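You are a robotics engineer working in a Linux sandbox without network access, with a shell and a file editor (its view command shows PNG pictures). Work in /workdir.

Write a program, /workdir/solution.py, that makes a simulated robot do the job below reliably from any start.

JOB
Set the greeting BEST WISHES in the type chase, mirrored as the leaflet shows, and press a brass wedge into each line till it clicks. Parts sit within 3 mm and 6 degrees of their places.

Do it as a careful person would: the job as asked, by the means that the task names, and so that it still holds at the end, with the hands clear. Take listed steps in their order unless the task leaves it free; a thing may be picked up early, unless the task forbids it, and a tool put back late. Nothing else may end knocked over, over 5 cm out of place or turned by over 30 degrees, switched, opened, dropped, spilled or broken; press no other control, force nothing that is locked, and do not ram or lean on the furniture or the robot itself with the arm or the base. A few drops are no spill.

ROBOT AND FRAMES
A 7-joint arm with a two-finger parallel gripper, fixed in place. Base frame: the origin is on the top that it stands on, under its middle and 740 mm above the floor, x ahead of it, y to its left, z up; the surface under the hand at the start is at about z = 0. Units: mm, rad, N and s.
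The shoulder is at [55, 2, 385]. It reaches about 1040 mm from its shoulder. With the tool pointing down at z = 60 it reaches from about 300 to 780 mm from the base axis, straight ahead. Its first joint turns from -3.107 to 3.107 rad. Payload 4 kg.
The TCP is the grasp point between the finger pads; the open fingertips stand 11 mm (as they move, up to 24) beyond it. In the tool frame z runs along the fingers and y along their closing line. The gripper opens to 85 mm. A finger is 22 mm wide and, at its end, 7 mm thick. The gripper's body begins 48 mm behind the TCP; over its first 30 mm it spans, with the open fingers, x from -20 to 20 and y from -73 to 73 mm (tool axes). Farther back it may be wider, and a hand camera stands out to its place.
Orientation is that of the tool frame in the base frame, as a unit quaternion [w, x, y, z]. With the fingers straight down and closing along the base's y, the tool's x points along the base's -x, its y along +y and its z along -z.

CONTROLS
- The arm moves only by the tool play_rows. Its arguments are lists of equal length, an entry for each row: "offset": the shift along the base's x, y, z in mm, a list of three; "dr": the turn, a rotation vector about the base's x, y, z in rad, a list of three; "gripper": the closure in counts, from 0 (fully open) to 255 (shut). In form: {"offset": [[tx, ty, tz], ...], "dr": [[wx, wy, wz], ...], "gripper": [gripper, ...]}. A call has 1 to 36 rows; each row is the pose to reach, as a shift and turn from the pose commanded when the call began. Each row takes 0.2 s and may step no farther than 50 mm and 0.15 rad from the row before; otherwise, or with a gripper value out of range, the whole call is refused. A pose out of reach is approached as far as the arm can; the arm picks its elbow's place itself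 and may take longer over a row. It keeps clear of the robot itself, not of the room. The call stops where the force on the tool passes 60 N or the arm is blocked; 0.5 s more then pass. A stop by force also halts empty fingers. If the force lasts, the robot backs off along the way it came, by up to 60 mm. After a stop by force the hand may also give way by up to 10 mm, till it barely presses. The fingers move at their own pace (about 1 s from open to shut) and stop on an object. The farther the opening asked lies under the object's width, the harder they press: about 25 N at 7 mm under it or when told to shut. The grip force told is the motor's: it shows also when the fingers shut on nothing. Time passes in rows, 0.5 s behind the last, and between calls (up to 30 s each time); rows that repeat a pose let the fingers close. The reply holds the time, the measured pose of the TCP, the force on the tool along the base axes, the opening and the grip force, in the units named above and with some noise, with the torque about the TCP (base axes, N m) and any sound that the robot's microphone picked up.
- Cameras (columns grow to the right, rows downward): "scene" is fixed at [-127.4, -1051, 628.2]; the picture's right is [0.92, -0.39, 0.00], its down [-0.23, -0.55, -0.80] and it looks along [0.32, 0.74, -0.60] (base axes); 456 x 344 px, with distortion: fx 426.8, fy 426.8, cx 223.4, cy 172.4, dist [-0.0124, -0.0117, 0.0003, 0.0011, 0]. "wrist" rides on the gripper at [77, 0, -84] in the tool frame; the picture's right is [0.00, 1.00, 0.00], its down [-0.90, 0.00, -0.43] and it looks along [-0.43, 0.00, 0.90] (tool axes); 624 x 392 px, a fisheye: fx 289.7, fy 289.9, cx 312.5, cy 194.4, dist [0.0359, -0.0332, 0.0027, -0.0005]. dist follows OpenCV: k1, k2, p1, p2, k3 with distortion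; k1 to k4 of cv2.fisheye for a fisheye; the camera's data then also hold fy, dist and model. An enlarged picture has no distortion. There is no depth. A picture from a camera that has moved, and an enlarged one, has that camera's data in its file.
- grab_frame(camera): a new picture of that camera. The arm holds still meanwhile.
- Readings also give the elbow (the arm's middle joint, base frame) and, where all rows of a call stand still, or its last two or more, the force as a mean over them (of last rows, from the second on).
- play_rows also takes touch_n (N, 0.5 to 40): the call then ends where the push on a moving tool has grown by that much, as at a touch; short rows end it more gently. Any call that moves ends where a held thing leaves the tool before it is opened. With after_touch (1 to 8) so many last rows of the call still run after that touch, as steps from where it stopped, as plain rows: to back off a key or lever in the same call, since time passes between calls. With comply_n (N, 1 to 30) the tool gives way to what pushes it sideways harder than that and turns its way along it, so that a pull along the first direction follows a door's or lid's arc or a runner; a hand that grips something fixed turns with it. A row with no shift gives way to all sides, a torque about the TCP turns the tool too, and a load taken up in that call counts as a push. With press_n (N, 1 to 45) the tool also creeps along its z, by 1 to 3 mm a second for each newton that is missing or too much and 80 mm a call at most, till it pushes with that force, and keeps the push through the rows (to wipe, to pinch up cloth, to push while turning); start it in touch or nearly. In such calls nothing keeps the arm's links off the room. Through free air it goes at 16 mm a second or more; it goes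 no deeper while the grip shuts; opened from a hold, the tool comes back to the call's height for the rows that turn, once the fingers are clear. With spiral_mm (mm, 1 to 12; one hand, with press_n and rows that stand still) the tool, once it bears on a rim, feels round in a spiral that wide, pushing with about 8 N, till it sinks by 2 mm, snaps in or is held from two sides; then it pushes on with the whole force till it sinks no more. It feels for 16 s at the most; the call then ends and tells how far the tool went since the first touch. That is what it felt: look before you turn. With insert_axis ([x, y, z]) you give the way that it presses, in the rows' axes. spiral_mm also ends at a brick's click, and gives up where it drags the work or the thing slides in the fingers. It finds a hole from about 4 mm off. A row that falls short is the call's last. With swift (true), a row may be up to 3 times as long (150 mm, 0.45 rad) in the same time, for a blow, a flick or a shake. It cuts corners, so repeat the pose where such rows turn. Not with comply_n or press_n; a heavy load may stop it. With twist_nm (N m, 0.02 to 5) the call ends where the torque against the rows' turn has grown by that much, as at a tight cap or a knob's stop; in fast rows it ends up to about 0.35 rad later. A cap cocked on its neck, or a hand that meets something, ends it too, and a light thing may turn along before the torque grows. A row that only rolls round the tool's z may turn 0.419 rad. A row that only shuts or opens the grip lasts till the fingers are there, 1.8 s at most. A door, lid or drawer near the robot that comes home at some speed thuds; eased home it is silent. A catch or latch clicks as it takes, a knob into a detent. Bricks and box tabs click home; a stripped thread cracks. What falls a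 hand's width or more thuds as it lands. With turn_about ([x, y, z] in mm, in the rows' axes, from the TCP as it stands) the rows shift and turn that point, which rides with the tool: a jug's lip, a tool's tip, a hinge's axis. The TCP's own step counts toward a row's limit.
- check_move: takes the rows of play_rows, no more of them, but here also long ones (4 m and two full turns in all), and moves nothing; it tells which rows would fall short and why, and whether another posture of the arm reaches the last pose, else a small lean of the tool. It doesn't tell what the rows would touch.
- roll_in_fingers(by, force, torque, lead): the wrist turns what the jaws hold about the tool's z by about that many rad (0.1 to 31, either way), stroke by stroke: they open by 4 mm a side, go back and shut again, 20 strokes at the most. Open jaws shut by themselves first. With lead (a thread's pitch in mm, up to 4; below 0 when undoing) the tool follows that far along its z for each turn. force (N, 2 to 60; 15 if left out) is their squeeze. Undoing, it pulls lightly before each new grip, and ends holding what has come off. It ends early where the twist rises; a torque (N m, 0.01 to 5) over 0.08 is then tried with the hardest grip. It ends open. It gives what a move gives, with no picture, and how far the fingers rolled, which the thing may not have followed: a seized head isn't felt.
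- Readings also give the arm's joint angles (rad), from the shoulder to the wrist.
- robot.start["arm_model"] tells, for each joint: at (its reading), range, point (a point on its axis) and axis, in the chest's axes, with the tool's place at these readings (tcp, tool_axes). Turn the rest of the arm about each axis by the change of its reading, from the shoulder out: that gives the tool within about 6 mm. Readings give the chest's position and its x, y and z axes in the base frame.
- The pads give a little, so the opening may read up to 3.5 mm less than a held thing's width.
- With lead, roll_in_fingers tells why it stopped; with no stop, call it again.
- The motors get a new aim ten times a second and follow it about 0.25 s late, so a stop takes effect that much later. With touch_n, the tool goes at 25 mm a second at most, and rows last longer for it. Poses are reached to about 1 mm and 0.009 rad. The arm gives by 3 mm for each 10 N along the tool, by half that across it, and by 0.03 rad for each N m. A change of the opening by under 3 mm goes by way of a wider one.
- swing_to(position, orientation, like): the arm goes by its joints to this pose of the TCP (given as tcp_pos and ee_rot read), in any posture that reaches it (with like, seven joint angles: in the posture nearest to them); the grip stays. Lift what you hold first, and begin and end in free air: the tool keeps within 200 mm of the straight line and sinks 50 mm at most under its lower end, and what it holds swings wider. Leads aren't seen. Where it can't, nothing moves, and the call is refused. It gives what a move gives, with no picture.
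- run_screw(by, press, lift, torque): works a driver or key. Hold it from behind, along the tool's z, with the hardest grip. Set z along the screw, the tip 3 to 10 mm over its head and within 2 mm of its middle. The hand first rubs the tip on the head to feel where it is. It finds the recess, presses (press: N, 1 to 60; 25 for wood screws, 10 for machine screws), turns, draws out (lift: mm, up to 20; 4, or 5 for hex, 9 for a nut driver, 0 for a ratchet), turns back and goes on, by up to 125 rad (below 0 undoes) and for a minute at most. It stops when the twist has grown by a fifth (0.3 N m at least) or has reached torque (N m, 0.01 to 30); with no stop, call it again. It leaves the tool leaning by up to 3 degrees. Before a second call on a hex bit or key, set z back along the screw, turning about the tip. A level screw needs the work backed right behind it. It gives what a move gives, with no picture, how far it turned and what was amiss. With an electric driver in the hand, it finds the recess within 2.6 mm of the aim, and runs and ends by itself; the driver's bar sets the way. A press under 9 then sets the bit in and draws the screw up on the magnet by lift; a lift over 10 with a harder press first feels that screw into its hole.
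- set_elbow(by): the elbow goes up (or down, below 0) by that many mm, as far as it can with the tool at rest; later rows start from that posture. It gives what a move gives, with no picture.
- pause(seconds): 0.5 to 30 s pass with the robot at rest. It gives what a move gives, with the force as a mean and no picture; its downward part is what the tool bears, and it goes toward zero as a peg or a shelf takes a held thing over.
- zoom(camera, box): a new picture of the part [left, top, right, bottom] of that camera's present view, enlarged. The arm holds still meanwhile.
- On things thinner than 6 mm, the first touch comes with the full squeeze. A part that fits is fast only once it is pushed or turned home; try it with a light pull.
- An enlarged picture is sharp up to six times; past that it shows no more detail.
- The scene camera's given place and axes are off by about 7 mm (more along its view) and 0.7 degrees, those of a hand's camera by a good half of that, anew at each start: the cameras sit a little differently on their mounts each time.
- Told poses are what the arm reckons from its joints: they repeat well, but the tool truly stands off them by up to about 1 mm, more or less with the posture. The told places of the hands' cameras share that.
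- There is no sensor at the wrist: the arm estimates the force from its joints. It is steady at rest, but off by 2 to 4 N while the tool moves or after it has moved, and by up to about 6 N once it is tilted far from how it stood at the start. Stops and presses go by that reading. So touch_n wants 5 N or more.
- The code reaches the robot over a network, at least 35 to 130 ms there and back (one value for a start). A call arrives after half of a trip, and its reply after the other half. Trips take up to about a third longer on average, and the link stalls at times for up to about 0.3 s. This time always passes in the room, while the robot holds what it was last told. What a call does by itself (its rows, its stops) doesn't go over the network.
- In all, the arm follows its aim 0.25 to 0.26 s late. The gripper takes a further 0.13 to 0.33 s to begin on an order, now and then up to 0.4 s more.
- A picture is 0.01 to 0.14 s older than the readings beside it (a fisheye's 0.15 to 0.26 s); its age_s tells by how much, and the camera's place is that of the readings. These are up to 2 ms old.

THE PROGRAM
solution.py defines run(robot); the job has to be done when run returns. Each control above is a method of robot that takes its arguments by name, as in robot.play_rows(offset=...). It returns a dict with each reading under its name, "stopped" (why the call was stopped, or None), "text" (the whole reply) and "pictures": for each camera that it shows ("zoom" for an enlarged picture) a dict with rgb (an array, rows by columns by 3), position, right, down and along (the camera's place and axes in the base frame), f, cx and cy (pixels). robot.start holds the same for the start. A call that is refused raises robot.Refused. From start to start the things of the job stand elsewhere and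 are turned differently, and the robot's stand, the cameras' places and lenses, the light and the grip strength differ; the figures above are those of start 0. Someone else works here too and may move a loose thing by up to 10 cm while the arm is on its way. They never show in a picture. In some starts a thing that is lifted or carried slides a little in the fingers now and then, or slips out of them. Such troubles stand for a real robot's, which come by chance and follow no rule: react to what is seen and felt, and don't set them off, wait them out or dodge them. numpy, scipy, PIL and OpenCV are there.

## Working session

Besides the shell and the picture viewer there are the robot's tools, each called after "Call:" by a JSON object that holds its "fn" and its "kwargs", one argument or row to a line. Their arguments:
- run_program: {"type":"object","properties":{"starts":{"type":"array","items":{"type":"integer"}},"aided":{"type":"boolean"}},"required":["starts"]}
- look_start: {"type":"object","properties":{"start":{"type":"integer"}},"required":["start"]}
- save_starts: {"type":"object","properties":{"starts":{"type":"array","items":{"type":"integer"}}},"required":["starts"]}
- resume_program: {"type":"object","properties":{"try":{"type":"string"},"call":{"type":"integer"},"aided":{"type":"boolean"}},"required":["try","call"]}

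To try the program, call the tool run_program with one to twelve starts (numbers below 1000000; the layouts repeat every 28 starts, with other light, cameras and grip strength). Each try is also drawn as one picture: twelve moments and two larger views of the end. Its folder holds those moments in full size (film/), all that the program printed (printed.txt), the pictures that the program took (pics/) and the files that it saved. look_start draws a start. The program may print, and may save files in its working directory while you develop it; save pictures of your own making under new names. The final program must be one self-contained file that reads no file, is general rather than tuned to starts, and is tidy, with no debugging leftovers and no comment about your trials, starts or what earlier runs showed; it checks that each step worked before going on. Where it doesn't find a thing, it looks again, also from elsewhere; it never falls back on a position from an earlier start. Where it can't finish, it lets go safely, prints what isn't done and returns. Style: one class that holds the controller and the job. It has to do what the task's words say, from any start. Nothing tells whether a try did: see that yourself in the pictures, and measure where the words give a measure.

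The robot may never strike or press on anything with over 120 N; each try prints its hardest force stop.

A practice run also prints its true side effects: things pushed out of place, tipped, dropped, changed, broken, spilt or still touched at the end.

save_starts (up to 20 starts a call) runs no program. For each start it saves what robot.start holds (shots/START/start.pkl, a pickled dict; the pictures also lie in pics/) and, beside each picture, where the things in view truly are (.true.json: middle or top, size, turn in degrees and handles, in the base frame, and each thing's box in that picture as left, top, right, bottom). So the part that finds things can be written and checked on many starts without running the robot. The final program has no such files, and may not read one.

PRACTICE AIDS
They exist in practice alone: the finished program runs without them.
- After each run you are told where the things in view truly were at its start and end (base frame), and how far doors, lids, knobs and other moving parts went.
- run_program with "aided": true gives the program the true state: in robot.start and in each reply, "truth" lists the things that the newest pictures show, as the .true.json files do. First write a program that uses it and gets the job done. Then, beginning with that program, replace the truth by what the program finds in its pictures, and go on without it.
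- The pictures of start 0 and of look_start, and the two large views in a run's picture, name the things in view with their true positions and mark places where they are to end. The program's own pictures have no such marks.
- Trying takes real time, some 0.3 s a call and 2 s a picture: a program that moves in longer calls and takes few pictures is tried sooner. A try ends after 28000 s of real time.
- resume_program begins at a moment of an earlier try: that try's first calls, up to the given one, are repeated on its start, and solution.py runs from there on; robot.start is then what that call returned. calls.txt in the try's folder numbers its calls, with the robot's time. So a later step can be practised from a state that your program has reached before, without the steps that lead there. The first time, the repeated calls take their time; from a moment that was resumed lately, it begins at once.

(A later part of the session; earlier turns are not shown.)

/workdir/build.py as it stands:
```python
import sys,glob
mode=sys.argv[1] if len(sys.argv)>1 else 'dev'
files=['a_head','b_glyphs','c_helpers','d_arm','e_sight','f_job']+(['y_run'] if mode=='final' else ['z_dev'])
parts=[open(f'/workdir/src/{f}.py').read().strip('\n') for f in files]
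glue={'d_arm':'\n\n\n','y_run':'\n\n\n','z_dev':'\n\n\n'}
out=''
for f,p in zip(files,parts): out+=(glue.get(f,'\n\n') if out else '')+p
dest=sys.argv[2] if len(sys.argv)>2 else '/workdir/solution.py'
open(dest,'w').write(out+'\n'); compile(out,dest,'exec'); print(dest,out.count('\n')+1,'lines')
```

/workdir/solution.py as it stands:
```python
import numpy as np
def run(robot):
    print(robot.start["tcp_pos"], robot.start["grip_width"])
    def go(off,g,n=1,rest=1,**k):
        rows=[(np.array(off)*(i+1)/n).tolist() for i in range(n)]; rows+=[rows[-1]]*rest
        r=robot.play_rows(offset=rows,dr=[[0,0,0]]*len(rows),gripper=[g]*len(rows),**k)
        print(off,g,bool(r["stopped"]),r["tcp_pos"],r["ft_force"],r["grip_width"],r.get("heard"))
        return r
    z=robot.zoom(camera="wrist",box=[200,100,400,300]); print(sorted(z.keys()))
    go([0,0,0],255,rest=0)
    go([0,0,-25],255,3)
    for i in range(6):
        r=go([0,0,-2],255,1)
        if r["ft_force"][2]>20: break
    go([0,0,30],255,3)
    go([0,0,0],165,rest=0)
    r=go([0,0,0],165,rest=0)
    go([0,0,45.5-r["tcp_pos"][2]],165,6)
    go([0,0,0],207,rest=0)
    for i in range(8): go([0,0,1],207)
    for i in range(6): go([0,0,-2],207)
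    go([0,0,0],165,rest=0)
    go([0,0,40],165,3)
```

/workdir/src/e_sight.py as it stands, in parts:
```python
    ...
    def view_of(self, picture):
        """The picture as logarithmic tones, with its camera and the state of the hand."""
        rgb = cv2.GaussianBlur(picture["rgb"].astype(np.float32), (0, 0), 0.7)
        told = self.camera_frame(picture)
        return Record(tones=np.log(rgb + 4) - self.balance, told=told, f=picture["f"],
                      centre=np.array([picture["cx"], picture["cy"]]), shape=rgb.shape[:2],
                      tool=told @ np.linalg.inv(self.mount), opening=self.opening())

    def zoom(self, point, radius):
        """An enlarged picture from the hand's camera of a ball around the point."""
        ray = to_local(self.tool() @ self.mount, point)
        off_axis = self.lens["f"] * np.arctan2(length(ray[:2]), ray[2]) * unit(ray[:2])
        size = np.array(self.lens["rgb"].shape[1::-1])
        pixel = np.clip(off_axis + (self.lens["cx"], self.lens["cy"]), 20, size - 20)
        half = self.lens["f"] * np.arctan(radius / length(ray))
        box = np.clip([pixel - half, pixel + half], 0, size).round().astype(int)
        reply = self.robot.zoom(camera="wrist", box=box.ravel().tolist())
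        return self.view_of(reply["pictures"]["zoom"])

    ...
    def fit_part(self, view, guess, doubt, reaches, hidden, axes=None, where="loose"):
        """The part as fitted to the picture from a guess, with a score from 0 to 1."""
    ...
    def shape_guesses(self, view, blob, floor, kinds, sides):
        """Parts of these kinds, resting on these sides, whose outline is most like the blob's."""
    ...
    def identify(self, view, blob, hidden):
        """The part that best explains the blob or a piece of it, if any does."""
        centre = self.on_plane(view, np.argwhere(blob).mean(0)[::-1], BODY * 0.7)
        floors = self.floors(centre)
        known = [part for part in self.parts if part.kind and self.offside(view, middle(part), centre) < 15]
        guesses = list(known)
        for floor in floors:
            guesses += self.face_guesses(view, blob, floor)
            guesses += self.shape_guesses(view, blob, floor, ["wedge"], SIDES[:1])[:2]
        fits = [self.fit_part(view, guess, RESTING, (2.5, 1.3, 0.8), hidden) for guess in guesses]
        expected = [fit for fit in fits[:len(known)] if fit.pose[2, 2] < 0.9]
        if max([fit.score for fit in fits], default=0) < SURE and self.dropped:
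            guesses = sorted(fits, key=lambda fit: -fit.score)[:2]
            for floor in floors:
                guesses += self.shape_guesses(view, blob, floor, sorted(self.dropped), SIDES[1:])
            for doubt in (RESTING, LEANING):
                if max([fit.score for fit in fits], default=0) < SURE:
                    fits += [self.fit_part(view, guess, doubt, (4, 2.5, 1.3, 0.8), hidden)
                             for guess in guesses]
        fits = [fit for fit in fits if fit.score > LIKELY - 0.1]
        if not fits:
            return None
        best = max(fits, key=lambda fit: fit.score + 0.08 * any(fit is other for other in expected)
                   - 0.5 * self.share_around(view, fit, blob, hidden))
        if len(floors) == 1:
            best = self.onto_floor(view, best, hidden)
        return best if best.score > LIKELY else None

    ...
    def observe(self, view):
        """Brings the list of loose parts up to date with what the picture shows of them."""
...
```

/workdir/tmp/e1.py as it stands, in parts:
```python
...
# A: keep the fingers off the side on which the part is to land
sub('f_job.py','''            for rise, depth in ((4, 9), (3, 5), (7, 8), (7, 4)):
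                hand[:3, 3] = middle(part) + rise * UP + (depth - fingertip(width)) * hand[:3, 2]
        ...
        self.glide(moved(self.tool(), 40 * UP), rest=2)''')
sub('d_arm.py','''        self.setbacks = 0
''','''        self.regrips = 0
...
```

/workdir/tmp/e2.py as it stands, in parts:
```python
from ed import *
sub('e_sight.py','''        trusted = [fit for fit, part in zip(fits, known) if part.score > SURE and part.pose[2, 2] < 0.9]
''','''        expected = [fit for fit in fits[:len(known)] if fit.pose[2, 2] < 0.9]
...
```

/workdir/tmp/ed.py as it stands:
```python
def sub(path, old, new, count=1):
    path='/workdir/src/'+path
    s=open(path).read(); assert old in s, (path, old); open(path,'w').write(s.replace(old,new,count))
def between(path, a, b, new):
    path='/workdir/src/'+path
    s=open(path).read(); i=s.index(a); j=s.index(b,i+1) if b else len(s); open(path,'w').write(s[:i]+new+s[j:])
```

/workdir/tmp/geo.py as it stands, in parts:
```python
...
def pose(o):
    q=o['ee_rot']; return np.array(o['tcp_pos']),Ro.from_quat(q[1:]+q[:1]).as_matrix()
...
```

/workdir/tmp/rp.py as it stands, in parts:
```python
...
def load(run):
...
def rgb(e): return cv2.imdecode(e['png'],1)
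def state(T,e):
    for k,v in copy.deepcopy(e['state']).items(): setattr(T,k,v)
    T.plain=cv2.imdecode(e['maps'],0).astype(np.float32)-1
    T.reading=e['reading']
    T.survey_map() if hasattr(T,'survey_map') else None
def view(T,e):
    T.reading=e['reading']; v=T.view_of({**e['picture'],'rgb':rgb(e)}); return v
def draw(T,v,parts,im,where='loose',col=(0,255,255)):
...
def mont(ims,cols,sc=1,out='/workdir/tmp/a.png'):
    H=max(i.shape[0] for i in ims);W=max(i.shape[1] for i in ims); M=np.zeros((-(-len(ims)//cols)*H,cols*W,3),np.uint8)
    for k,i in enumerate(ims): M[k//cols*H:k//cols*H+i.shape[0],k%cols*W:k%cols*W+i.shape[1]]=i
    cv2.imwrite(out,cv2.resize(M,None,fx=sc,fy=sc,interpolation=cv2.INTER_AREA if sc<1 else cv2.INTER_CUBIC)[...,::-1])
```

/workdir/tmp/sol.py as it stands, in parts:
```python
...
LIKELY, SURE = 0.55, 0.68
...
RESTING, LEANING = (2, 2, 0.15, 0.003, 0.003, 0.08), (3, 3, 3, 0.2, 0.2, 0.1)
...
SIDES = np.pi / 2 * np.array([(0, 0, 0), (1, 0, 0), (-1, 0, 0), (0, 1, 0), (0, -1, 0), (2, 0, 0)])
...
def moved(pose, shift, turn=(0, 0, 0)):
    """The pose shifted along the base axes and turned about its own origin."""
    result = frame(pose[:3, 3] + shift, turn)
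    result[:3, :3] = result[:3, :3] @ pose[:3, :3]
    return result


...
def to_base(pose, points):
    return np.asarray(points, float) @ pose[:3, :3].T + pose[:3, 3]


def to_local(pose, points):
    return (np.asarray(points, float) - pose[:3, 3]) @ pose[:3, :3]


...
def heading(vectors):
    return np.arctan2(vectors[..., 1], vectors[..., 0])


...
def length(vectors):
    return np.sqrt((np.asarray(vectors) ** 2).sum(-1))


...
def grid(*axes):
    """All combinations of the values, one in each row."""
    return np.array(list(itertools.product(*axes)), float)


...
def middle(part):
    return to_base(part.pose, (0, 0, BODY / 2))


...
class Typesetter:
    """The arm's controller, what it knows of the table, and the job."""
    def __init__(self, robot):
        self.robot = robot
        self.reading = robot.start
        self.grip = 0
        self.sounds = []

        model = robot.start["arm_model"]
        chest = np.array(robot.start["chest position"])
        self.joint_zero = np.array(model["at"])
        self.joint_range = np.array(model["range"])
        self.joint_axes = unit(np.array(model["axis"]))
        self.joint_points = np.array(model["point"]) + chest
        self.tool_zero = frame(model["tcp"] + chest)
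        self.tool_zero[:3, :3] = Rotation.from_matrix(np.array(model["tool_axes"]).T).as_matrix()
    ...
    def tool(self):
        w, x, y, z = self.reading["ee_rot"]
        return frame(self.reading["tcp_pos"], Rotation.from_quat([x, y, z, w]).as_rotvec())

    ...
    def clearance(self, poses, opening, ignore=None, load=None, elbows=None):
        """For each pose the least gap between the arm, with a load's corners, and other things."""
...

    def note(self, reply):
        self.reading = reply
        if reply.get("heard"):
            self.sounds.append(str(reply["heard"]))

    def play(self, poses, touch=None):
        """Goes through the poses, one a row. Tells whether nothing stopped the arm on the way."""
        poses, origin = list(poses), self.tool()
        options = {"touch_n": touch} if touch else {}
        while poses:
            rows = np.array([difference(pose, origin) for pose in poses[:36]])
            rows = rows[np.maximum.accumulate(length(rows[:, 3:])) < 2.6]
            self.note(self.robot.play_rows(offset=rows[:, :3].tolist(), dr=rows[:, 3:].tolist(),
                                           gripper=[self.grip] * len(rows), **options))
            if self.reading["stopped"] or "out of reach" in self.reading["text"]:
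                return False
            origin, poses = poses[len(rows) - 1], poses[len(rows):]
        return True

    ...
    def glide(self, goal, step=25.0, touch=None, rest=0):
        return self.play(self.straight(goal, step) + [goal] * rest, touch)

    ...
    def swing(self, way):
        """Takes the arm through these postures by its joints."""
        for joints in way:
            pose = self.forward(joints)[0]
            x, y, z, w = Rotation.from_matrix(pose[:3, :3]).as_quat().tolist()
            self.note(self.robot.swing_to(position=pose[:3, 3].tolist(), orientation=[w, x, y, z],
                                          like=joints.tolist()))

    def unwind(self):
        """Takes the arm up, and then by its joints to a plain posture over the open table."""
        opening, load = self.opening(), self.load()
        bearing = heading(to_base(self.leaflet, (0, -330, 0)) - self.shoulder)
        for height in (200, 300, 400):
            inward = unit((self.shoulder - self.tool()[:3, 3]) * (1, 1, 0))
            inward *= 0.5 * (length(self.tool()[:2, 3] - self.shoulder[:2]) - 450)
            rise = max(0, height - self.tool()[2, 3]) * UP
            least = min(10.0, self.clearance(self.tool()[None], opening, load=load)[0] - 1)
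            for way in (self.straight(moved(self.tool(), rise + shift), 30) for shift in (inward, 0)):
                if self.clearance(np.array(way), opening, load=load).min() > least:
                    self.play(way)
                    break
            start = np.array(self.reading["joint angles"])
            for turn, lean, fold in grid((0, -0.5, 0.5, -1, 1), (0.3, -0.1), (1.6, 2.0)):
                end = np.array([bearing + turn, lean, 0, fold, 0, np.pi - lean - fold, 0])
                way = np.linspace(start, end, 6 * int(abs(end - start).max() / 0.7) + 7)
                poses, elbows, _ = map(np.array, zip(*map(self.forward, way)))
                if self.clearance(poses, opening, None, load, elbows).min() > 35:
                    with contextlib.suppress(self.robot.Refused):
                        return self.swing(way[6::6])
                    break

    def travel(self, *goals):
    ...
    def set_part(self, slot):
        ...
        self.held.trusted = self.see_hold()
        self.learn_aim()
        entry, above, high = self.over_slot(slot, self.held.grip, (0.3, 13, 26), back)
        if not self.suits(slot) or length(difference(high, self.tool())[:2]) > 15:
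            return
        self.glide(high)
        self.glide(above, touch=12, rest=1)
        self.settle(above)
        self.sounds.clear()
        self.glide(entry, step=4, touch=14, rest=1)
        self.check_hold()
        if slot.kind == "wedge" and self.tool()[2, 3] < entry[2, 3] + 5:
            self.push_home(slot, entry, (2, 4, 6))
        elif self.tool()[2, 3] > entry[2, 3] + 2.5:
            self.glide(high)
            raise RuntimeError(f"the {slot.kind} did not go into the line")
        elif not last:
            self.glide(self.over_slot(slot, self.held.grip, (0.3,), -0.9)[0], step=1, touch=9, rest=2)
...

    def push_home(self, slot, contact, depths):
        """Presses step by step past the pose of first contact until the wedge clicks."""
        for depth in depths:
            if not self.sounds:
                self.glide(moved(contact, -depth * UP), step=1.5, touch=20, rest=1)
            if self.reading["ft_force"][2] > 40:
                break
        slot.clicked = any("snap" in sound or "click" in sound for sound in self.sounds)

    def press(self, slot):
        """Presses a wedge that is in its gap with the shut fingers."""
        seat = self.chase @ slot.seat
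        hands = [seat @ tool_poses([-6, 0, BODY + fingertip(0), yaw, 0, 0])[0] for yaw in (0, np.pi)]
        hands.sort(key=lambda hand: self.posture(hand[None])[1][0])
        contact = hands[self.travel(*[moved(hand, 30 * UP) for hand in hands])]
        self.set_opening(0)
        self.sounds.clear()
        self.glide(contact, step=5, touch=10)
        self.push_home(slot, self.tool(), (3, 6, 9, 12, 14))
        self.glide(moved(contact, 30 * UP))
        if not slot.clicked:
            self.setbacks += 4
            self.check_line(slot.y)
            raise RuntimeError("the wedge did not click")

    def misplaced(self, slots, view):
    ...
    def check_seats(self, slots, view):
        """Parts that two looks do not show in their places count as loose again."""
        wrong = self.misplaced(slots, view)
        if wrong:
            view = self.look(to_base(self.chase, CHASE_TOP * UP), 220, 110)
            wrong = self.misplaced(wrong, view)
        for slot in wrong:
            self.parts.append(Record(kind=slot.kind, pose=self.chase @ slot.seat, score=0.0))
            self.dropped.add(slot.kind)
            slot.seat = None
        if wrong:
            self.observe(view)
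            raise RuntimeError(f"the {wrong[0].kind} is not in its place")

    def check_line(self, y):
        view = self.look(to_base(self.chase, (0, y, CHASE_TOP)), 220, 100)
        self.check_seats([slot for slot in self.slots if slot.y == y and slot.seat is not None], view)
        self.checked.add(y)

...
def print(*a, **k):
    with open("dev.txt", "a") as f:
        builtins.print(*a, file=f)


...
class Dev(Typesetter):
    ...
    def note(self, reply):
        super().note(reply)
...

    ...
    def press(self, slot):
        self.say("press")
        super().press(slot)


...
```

Call:
{"fn": "resume_program", "kwargs": {
  "try": "014_start11",
  "call": 361
}}

```text
start 11: the program ran to its end; ended at 510 s after 30 calls; force stops 0; side effects: none; picture: runs/015_start11/film.png
truly, at the start (base frame, mm): type chase middle [227.0, -466.0, 10.0], turned -82.0 degrees; flower block middle [225.0, -177.0, 16.0], turned 29.0 degrees; letter b block middle [109.0, -752.0, 16.0], turned 31.0 degrees; letter e block middle [79.0, -440.0, 12.0], turned 129.0 degrees; letter s block middle [241.0, -663.0, 16.0], turned 138.0 degrees; letter t block middle [345.0, -187.0, 12.0], turned -140.0 degrees; flower block middle [124.0, -479.0, 12.0], turned -50.0 degrees; letter w block middle [225.0, -312.0, 16.0], turned 117.0 degrees; letter i block middle [26.0, -674.0, 16.0], turned 13.0 degrees; letter s block middle [-5.0, -478.0, 12.0], turned 18.0 degrees; letter h block middle [251.0, -92.0, 12.0], turned 141.0 degrees; letter e block middle [432.0, -717.0, 12.0], turned 43.0 degrees; letter s block middle [121.0, -431.0, 12.0], turned 17.0 degrees; brass wedge middle [142.0, -242.0, 15.0], turned -118.0 degrees; brass wedge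 middle [-37.0, -424.0, 11.0], turned 153.0 degrees; greeting leaflet middle [435.0, -454.0, 133.0], turned -93.0 degrees
truly, at the end (base frame, mm): type chase middle [227.0, -466.0, 10.0], turned -82.0 degrees; flower block middle [245.0, -425.0, 22.0], turned 98.0 degrees; letter b block middle [255.0, -498.0, 22.0], turned -82.0 degrees; letter e block middle [252.0, -480.0, 22.0], turned -82.0 degrees; letter s block middle [241.0, -663.0, 16.0], turned 138.0 degrees; letter t block middle [248.0, -445.0, 22.0], turned -82.0 degrees; flower block middle [257.0, -517.0, 22.0], turned -82.0 degrees; letter w block middle [225.0, -312.0, 16.0], turned 117.0 degrees; letter i block middle [26.0, -674.0, 16.0], turned 13.0 degrees; letter s block middle [-5.0, -478.0, 12.0], turned 18.0 degrees; letter h block middle [251.0, -92.0, 12.0], turned 141.0 degrees; letter e block middle [432.0, -717.0, 12.0], turned 43.0 degrees; letter s block middle [250.0, -463.0, 22.0], turned -82.0 degrees; brass wedge middle [142.0, -242.0, 15.0], turned -118.0 degrees; brass wedge middle [242.0, -407.0, 21.0], turned 97.0 degrees; greeting leaflet middle [435.0, -454.0, 133.0], turned -93.0 degrees
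[242.0, -401.0, 85.8] 30.0
['2.86 times; it has an f, cx and cy of its own', 'pictures', 'stopped', 'text']
[0, 0, 0] 255 False [241.9, -401.0, 85.6] [-0.3, 1.0, 0.1] 0.0 None
[0, 0, -25] 255 False [242.4, -401.4, 61.2] [0.4, 2.1, -0.2] 0.0 None
[0, 0, -2] 255 False [242.4, -401.1, 58.8] [-0.6, 1.9, 0.8] 0.0 None
[0, 0, -2] 255 False [242.6, -401.3, 57.0] [-0.1, 1.7, 1.0] 0.0 None
[0, 0, -2] 255 False [242.6, -401.4, 54.9] [0.2, 1.1, 1.1] 0.0 None
[0, 0, -2] 255 False [241.9, -400.1, 55.3] [-0.9, 4.1, 6.9] 0.0 snap
[0, 0, -2] 255 False [241.9, -400.1, 55.2] [-1.5, 4.4, 10.7] 0.0 None
[0, 0, -2] 255 False [241.9, -400.1, 55.2] [-1.3, 6.5, 15.1] 0.0 None
[0, 0, 30] 255 False [241.9, -401.7, 79.5] [1.4, 1.6, -1.0] 0.0 None
[0, 0, 0] 165 False [242.1, -401.4, 79.2] [0.7, 1.7, -0.8] 30.0 None
[0, 0, 0] 165 False [242.1, -401.4, 79.2] [0.7, 1.8, -0.8] 30.0 None
[0, 0, -33.7] 165 False [242.5, -401.0, 45.3] [0.5, 0.8, 0.6] 30.0 None
[0, 0, 0] 207 False [242.0, -401.2, 45.6] [-0.5, 0.7, 0.2] 24.0 pop
[0, 0, 1] 207 False [242.0, -401.3, 46.7] [-0.5, 0.8, 0.3] 24.0 None
[0, 0, 1] 207 False [242.2, -401.4, 47.4] [0.2, 0.9, -0.6] 24.0 None
[0, 0, 1] 207 False [242.0, -401.4, 48.4] [0.3, 0.7, -0.9] 24.0 None
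[0, 0, 1] 207 False [242.0, -401.4, 49.2] [-0.2, 0.5, -1.2] 24.0 None
[0, 0, 1] 207 False [242.1, -401.3, 50.1] [0.0, 1.0, -1.4] 24.0 None
[0, 0, 1] 207 False [242.1, -401.5, 50.8] [-0.1, 1.5, -1.0] 24.0 None
[0, 0, 1] 207 False [242.2, -401.6, 51.8] [0.5, 1.5, -0.9] 24.0 None
[0, 0, 1] 207 False [242.4, -401.7, 53.8] [0.0, 1.2, -1.4] 24.0 None
[0, 0, -2] 207 False [242.4, -401.6, 51.2] [-0.4, 1.3, 0.0] 24.0 None
[0, 0, -2] 207 False [242.3, -401.2, 48.4] [0.2, 1.5, 0.2] 24.0 None
[0, 0, -2] 207 False [242.1, -401.2, 47.2] [0.0, 1.3, -0.4] 24.0 None
[0, 0, -2] 207 False [242.1, -401.5, 46.6] [-0.5, 1.3, 2.6] 24.0 None
[0, 0, -2] 207 False [241.8, -401.4, 45.7] [-0.6, 2.4, 4.9] 24.0 snap
[0, 0, -2] 207 False [241.8, -401.4, 45.7] [-2.6, 3.3, 9.6] 24.0 None
[0, 0, 0] 165 False [241.8, -401.4, 45.7] [1.0, 1.3, -0.2] 30.0 None
[0, 0, 40] 165 False [242.7, -401.6, 81.4] [-0.5, 0.6, -1.3] 30.0 None
```

```bash
cd /workdir && awk '$2>178 && $2<196' runs/014_start24/calls.txt | tr '\n' ';'; echo; awk '$2>146 && $2<163' runs/014_start11/calls.txt | tr '\n' ';'; cd tmp; cat > t16.py <<'E'
from rp import *
T,L=load('014_start24'); state(T,L[73]); T.reading=dict(T.reading)
bearing = heading(to_base(T.leaflet, (0, -330, 0)) - T.shoulder)
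for start in ([0.185, 0.871, -0.03, 2.306, 2.485, -0.482, 0.003],[-0.819, 0.08, 0.099, 2.178, 1.82, -0.195, -0.634]):
  start=np.array(start); out=[]
  for turn, lean, fold in grid((0, -0.5, 0.5, -1, 1), (0.3, -0.1), (1.6, 2.0)):
    end = np.array([bearing + turn, lean, 0, fold, 0, np.pi - lean - fold, 0])
    way = np.linspace(start, end, 6 * int(abs(end - start).max() / 0.7) + 7)
    poses, elbows, _ = map(np.array, zip(*map(T.forward, way)))
    out.append(round(T.clearance(poses, 20, None, None, elbows).min()))
  print(out)
T,L=load('014_start11'); ims=[]
for i in range(65,108):
    e=L[i]; nx=L[i+1]; state(T,nx); 
    near=[p for p in T.parts if p.kind in('B',None)]
    print(i,e['by'][-2:],[(p.kind,round(p.score,2),R_(to_local(T.chase,middle(p)),0),R_(T.chase[:3,:3].T@p.pose[:3,2],1)) for p in near])
    if i in (66,70,77,78,90,91,92,95,96,98,99,103):
        v=view(T,e)
        if T.held and 'see_hold' in e['by']: near=[Record(kind='B',pose=v.tool@T.held.grip)]
        ims.append(draw(T,v,near,rgb(e)))
mont(ims,4,0.55)
E
python3 t16.py | cut -c1-200
```

```text
156 178.6 s play_rows;157 179.8 s play_rows;158 179.9 s zoom;159 181.6 s play_rows;160 183.2 s play_rows;161 186.1 s swing_to;162 189.2 s swing_to;163 190.5 s play_rows;
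135 148.3 s play_rows;136 150.0 s play_rows;137 152.8 s swing_to;138 155.6 s swing_to;139 158.3 s swing_to;140 161.1 s swing_to;[-50, -31, -49, -28, -36, -16, -35, -15, -70, -46, -64, -43, -24, -4, -25, -8, -98, -65, -84, -57]
[212, 212, 195, 131, 212, 212, 212, 148, 212, 212, 197, 133, 212, 212, 198, 135, 39, 84, 147, 148]
65 ['scan', 'look'] []
66 ['step', 'scan'] []
67 ['step', 'scan'] [('B', 0.68, [50.0, -19.0, 30.0], [0.3, -1.0, -0.0])]
68 ['step', 'scan'] [('B', 0.68, [50.0, -19.0, 30.0], [0.3, -1.0, -0.0])]
69 ['step', 'scan'] [('B', 0.68, [50.0, -19.0, 30.0], [0.3, -1.0, -0.0])]
70 ['step', 'fetch'] [('B', 0.68, [50.0, -19.0, 30.0], [0.3, -1.0, -0.0])]
71 ['scan', 'look'] [('B', 0.68, [50.0, -18.0, 31.0], [0.3, -1.0, -0.0])]
72 ['fetch', 'scan'] [('B', 0.68, [50.0, -18.0, 31.0], [0.3, -1.0, -0.0])]
73 ['fetch', 'scan'] [('B', 0.68, [50.0, -18.0, 31.0], [0.3, -1.0, -0.0])]
74 ['fetch', 'scan'] [('B', 0.69, [50.0, -18.0, 31.0], [0.3, -1.0, -0.0])]
75 ['fetch', 'scan'] [('B', 0.69, [50.0, -18.0, 31.0], [0.3, -1.0, -0.0])]
76 ['fetch', 'scan'] [('B', 0.69, [50.0, -18.0, 31.0], [0.3, -1.0, -0.0])]
77 ['step', 'fetch'] [('B', 0.6, [52.0, -23.0, 28.0], [-0.3, 0.9, -0.2])]
78 ['step', 'fetch'] []
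79 ['scan', 'look'] []
80 ['fetch', 'scan'] []
81 ['fetch', 'scan'] [('B', np.float64(0.61), [51.0, -21.0, 33.0], [0.1, -0.2, -1.0])]
82 ['fetch', 'scan'] [('B', np.float64(0.61), [51.0, -21.0, 33.0], [0.1, -0.2, -1.0])]
83 ['fetch', 'scan'] [('B', np.float64(0.61), [51.0, -21.0, 33.0], [0.1, -0.2, -1.0])]
84 ['fetch', 'scan'] [('B', np.float64(0.61), [51.0, -21.0, 33.0], [0.1, -0.2, -1.0])]
85 ['fetch', 'scan'] [('B', np.float64(0.61), [51.0, -21.0, 33.0], [0.1, -0.2, -1.0])]
86 ['fetch', 'scan'] [('B', np.float64(0.61), [51.0, -21.0, 33.0], [0.1, -0.2, -1.0])]
87 ['fetch', 'scan'] [('B', np.float64(0.61), [51.0, -21.0, 33.0], [0.1, -0.2, -1.0])]
88 ['fetch', 'scan'] [('B', np.float64(0.61), [51.0, -21.0, 33.0], [0.1, -0.2, -1.0])]
89 ['fetch', 'scan'] [('B', np.float64(0.61), [51.0, -21.0, 33.0], [0.1, -0.2, -1.0])]
90 ['step', 'fetch'] [('B', 0.69, [52.0, -23.0, 27.0], [-0.3, 0.9, -0.4])]
91 ['step', 'fetch'] []
92 ['see_hold', 'see_hold'] []
93 ['put_down', 'put_down'] []
94 ['see_hold', 'see_hold'] [('B', 0.55, [58.0, -116.0, 15.0], [-0.6, 0.8, -0.0])]
95 ['step', 'fetch'] []
96 ['see_hold', 'see_hold'] []
97 ['put_down', 'put_down'] []
98 ['see_hold', 'see_hold'] [('B', 0.55, [58.0, -116.0, 11.0], [-0.4, 0.9, -0.0])]
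99 ['step', 'fetch'] []
100 ['see_hold', 'see_hold'] []
101 ['put_down', 'put_down'] []
102 ['see_hold', 'see_hold'] [('B', 0.55, [59.0, -116.0, 12.0], [0.4, 0.9, 0.0])]
103 ['step', 'fetch'] []
104 ['see_hold', 'see_hold'] []
105 ['put_down', 'put_down'] []
106 ['see_hold', 'see_hold'] [('B', 0.55, [59.0, -116.0, 10.0], [0.0, 0.0, 1.0])]
107 ['step', 'fetch'] []
```

View /workdir/tmp/a.png

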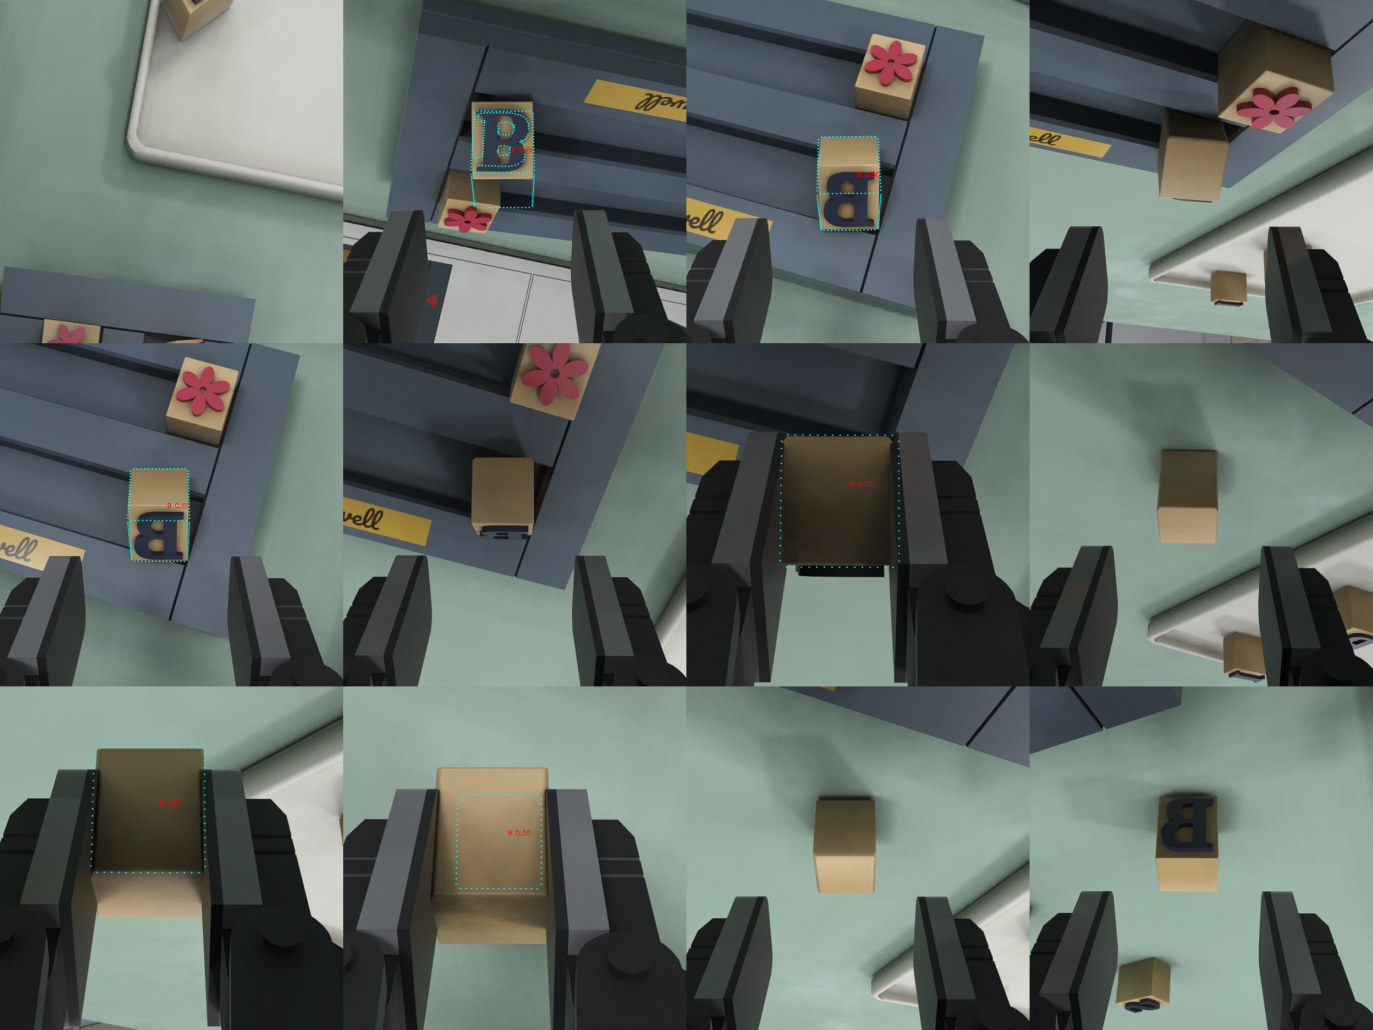

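```bash
cd /workdir && python3 build.py dev && python3 - <<'E'
s=open('/workdir/solution.py').read()
s=s[:s.index('def run(robot)')]+'''
def run(robot):
    st=pickle.load(open("/workdir/runs/014_start24/start.pkl","rb"))
    class R: start=st; Refused=robot.Refused
    t=Typesetter(R); t.robot=robot; t.reading=robot.start
    start=np.array(t.reading["joint angles"]); builtins.print(start)
    end=np.array([-0.95,0.3,0,1.6,0,np.pi-1.9,0])
    for share in (1/3,0.1,0.2,0.25,0.4,0.5,0.66,1):
        j=start+share*(end-start)
        try:
            t.swing([j]); builtins.print(share,j.round(2),"->",t.reading["joint angles"],t.reading["text"][:100])
        except robot.Refused as e: builtins.print(share,j.round(2),e)
'''
open('/workdir/solution.py','w').write(s)
E
```

```text
/workdir/solution.py 1979 lines
```

Call:
{"fn": "resume_program", "kwargs": {
  "try": "014_start24",
  "call": 163
}}

```text
start 24: the program ran to its end; ended at 202 s after 8 calls; force stops 0; side effects: gt sort04 is still touched; picture: runs/016_start24/film.png
truly, at the start (base frame, mm): type chase middle [408.0, -268.0, 10.0], turned 49.0 degrees; flower block middle [243.0, -98.0, 16.0], turned -144.0 degrees; letter b block middle [487.0, -366.0, 16.0], turned -57.0 degrees; letter e block middle [320.0, -26.0, 16.0], turned -174.0 degrees; letter s block middle [323.0, -419.0, 12.0], turned 15.0 degrees; letter t block middle [218.0, 135.0, 12.0], turned -115.0 degrees; flower block middle [259.0, -307.0, 12.0], turned 31.0 degrees; letter w block middle [228.0, -368.0, 12.0], turned -132.0 degrees; letter i block middle [465.0, -117.0, 12.0], turned 173.0 degrees; letter s block middle [309.0, -365.0, 12.0], turned 128.0 degrees; letter h block middle [133.0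, 46.0, 12.0], turned 10.0 degrees; letter e block middle [730.0, -302.0, 12.0], turned -93.0 degrees; letter s block middle [543.0, -209.0, 12.0], turned -46.0 degrees; brass wedge middle [297.0, -244.0, 11.0], turned -111.0 degrees; brass wedge middle [692.0, -421.0, 11.0], turned 156.0 degrees; letter r block middle [520.0, -382.0, 16.0], turned -37.0 degrees
truly, at the end (base frame, mm): type chase middle [408.0, -268.0, 10.0], turned 49.0 degrees; flower block middle [243.0, -98.0, 16.0], turned -144.0 degrees; letter b block middle [414.0, -227.0, 22.0], turned 49.0 degrees; letter e block middle [402.0, -241.0, 22.0], turned 49.0 degrees; letter s block middle [323.0, -419.0, 12.0], turned 15.0 degrees; letter t block middle [305.0, -340.0, 357.0], turned 35.0 degrees; flower block middle [427.0, -213.0, 22.0], turned 49.0 degrees; letter w block middle [228.0, -368.0, 12.0], turned -132.0 degrees; letter i block middle [465.0, -117.0, 12.0], turned 173.0 degrees; letter s block middle [390.0, -254.0, 22.0], turned 49.0 degrees; letter h block middle [133.0, 46.0, 12.0], turned 10.0 degrees; letter e block middle [730.0, -302.0, 12.0], turned -93.0 degrees; letter s block middle [543.0, -209.0, 12.0], turned -46.0 degrees; brass wedge middle [297.0, -244.0, 11.0], turned -111.0 degrees; brass wedge middle [692.0, -421.0, 11.0], turned 156.0 degrees; letter r block middle [520.0, -382.0, 16.0], turned -37.0 degrees
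[-0.829  0.08   0.091  2.178  1.82  -0.197 -0.634]
0.3333333333333333 [-0.87  0.15  0.06  1.99  1.21  0.28 -0.42] it found no way there; nothing moved
0.1 [-0.84  0.1   0.08  2.12  1.64 -0.05 -0.57] -> [-0.831, 0.101, 0.094, 2.119, 1.689, -0.056, -0.621] time: 192.3
tcp_pos: [399.1, -418.8, 424.6]
ee_rot: [0.36, 0.893, 0.079, 0.257]
ft_force: [0.4, 1.1,
0.2 [-0.85  0.12  0.07  2.06  1.46  0.09 -0.51] -> [-0.843, 0.122, 0.084, 2.061, 1.417, 0.089, -0.468] time: 193.7
tcp_pos: [375.2, -462.3, 440.9]
ee_rot: [0.393, 0.89, -0.007, 0.233]
ft_force: [1.8, 0.0
0.25 [-0.86  0.14  0.07  2.03  1.36  0.16 -0.48] -> [-0.845, 0.136, 0.082, 2.032, 1.346, 0.166, -0.456] time: 194.8
tcp_pos: [360.8, -479.3, 444.3]
ee_rot: [0.402, 0.888, -0.051, 0.218]
ft_force: [1.9, 0.
0.4 [-0.88  0.17  0.05  1.95  1.09  0.38 -0.38] -> [-0.864, 0.166, 0.068, 1.948, 1.091, 0.379, -0.379] time: 196.3
tcp_pos: [313.2, -507.3, 444.0]
ee_rot: [0.401, 0.883, -0.177, 0.167]
ft_force: [0.7, 1.
0.5 [-0.89  0.19  0.05  1.89  0.91  0.52 -0.32] -> [-0.881, 0.19, 0.051, 1.885, 0.909, 0.529, -0.319] time: 197.7
tcp_pos: [286.3, -507.7, 433.1]
ee_rot: [0.375, 0.882, -0.256, 0.13]
ft_force: [0.1, 0.2
0.66 [-0.91  0.23  0.03  1.8   0.62  0.75 -0.22] -> [-0.925, 0.222, 0.014, 1.801, 0.623, 0.747, -0.218] time: 199.3
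tcp_pos: [260.4, -479.2, 405.0]
ee_rot: [0.293, 0.883, -0.358, 0.077]
ft_force: [2.0, 0.
1 [-0.95  0.3   0.    1.6   0.    1.24  0.  ] -> [-0.935, 0.3, 0.016, 1.599, -0.002, 1.244, 0.002] time: 202.0
tcp_pos: [306.4, -342.1, 376.0]
ee_rot: [0.0, 0.889, -0.457, -0.001]
ft_force: [0.0, -1.
```

```bash
cd /workdir/tmp && cat > e3.py <<'E'
from ed import *
sub('d_arm.py','''            self.note(self.robot.swing_to(position=pose[:3, 3].tolist(), orientation=[w, x, y, z],
                                          like=joints.tolist()))
''','''            with contextlib.suppress(self.robot.Refused):
                self.note(self.robot.swing_to(position=pose[:3, 3].tolist(),
                                              orientation=[w, x, y, z], like=joints.tolist()))
''')
sub('d_arm.py','6 * int(abs(end - start).max() / 0.7) + 7)','3 * int(abs(end - start).max() / 0.25) + 4)')
sub('d_arm.py','''                    with contextlib.suppress(self.robot.Refused):
                        return self.swing(way[6::6])
                    break
''','''                    return self.swing(way[3::3])
''')
between('d_arm.py','    def note(self, reply):','    def play(','''    def note(self, reply):
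        self.reading = reply
        self.listen(reply)

    def listen(self, reply):
        """A wedge clicks or snaps as it takes, and pops as it comes loose."""
        heard = str(reply.get("heard"))
        if self.chase is not None and any(sound in heard for sound in ("click", "snap", "pop")):
            tool = to_local(self.chase, self.tool()[:3, 3])
            wedges = [slot for slot in self.slots if slot.kind == "wedge"]
            near = [slot for slot in wedges if length(tool[:2] - (slot.x, slot.y)) < 20]
            for slot in (near or wedges) if "pop" in heard else near:
                slot.clicked = "pop" not in heard

''')
sub('d_arm.py','''        self.sounds = []
''','')
sub('e_sight.py','''        return self.view_of(reply["pictures"]["zoom"])''','''        self.listen(reply)
        return self.view_of(reply["pictures"]["zoom"])''')
sub('f_job.py','''        self.sounds.clear()
        self.glide(entry''','''        self.glide(entry''')
between('f_job.py','    def push_home(','    def press(','''    def push_home(self, slot, contact, depths):
        """Presses step by step past the pose of first contact until the wedge clicks."""
        for depth in depths:
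            self.glide(moved(contact, -depth * UP), step=1.5, touch=20, rest=1)
            if slot.clicked or self.reading["ft_force"][2] > 40:
                break

''')
sub('f_job.py','''        self.sounds.clear()
''','')
sub('f_job.py','''            self.setbacks += 4
            self.check_line(slot.y)
            raise RuntimeError("the wedge did not click")
''','''            self.setbacks += 2
            self.unset(slot)
            self.checked.discard(slot.y)
            raise RuntimeError("the wedge did not click")

    def unset(self, slot):
        """Counts a slot's part as loose again, so that it is looked at and set anew."""
        self.parts.append(Record(kind=slot.kind, pose=self.chase @ slot.seat, score=0.0))
        self.dropped.add(slot.kind)
        self.fall = to_base(self.chase, slot.seat[:3, 3])
        slot.seat, slot.clicked = None, False
''')
sub('f_job.py','''            self.parts.append(Record(kind=slot.kind, pose=self.chase @ slot.seat, score=0.0))
            self.dropped.add(slot.kind)
            slot.seat = None
        if wrong:
            self.observe(view)
''','''            self.unset(slot)
        if wrong:
''')
# leaning guesses
sub('a_head.py','''UP = np''','''# Turns that lean it half-way between two of its sides.
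LEANS = np.array([(angle * x, angle * y, 0) for angle in np.radians((30, 60, 120, 150))
                  for x, y in ((1, 0), (-1, 0), (0, 1), (0, -1))])

UP = np''')
between('e_sight.py','        if max([fit.score for fit in fits], default=0) < SURE and self.dropped:','        fits = [fit for fit in fits if fit.score > LIKELY - 0.1]','''        for sides, doubt in ((SIDES[1:], RESTING), (np.vstack([SIDES, LEANS]), LEANING)):
            if self.dropped and max([fit.score for fit in fits], default=0) < SURE + 0.04:
                guesses = sorted(fits, key=lambda fit: -fit.score)[:2]
                for floor in floors:
                    guesses += self.shape_guesses(view, blob, floor, sorted(self.dropped), sides)
                fits += [self.fit_part(view, guess, doubt, (4, 2.5, 1.3, 0.8), hidden) for guess in guesses]
''')
E
python3 e3.py && cd .. && python3 build.py dev tmp/sol.py && cd tmp && cat > t17.py <<'E'
from rp import *
def test(run,idx,kind):
    T,L=load(run); ims=[]
    for i in idx:
        e=L[i]; state(T,e); T.parts=[p for p in T.parts if p.kind!=kind]; v=view(T,e); t0=time.time(); T.observe(v)
        near=[p for p in T.parts if p.kind in (kind,None) and length(middle(p)-T.chase[:3,3])<150]
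        print(i,round(time.time()-t0,1),[(p.kind,round(p.score,2),R_(to_local(T.chase,middle(p)),0),R_(T.chase[:3,:3].T@p.pose[:3,2],1)) for p in near])
        ims.append(draw(T,v,near,rgb(e)))
    return ims
ims=test('014_start11',(67,70,74,77,78,81,90,91),'B')
mont(ims,4,0.55)
E
python3 t17.py
```

```text
Traceback (most recent call last):
  File "/workdir/tmp/e3.py", line 69, in <module>
    sub('a_head.py','''UP = np''','''# Turns that lean it half-way between two of its sides.
    ~~~^^^^^^^^^^^^^^^^^^^^^^^^^^^^^^^^^^^^^^^^^^^^^^^^^^^^^^^^^^^^^^^^^^^^^^^^^^^^^^^^^^^^^
  File "/workdir/tmp/ed.py", line 3, in sub
    s=open(path).read(); assert old in s, (path, old); open(path,'w').write(s.replace(old,new,count))
                                ^^^^^^^^
AssertionError: ('/workdir/src/a_head.py', 'UP = np')
python3.13: can't open file '/workdir/tmp/t17.py': [Errno 2] No such file or directory
```

```bash
cd /workdir/tmp && python3 - <<'E'
s=open('e3.py').read()
open('e3b.py','w').write("from ed import *\n"+s[s.index('# leaning guesses'):].replace("'a_head.py'","'c_helpers.py'"))
E
python3 e3b.py; cd .. && python3 build.py dev tmp/sol.py; cd tmp; cat > t17.py <<'E'
from rp import *
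def test(run,idx,kind):
    T,L=load(run); ims=[]
    for i in idx:
        e=L[i]; state(T,e); T.parts=[p for p in T.parts if p.kind!=kind]; v=view(T,e); t0=time.time(); T.observe(v)
        near=[p for p in T.parts if p.kind in (kind,None) and length(middle(p)-T.chase[:3,3])<150]
        print(i,round(time.time()-t0,1),[(p.kind,round(p.score,2),R_(to_local(T.chase,middle(p)),0),R_(T.chase[:3,:3].T@p.pose[:3,2],1)) for p in near])
        ims.append(draw(T,v,near,rgb(e)))
    return ims
ims=test('014_start11',(67,70,74,77,78,81,90,91),'B')
mont(ims,4,0.55)
E
python3 t17.py
```

```text
tmp/sol.py 1990 lines
67 2.8 [('B', 0.75, [51.0, -22.0, 26.0], [0.2, -0.8, 0.6])]
70 0.4 []
74 2.6 [('B', 0.76, [51.0, -22.0, 24.0], [0.2, -0.8, 0.6])]
77 3.3 [('B', 0.81, [51.0, -21.0, 25.0], [0.2, -0.8, 0.6])]
78 0.7 [('B', 0.59, [52.0, -24.0, 25.0], [0.2, -0.4, 0.9])]
81 3.2 [('B', np.float64(0.74), [51.0, -22.0, 23.0], [0.2, -0.8, 0.6])]
90 3.1 [('B', np.float64(0.79), [51.0, -22.0, 23.0], [0.2, -0.8, 0.6])]
91 1.3 [('B', 0.86, [50.0, -20.0, 26.0], [0.2, -0.8, 0.5])]
```

```bash
cd /workdir && python3 build.py dev
```

```text
/workdir/solution.py 1990 lines
```

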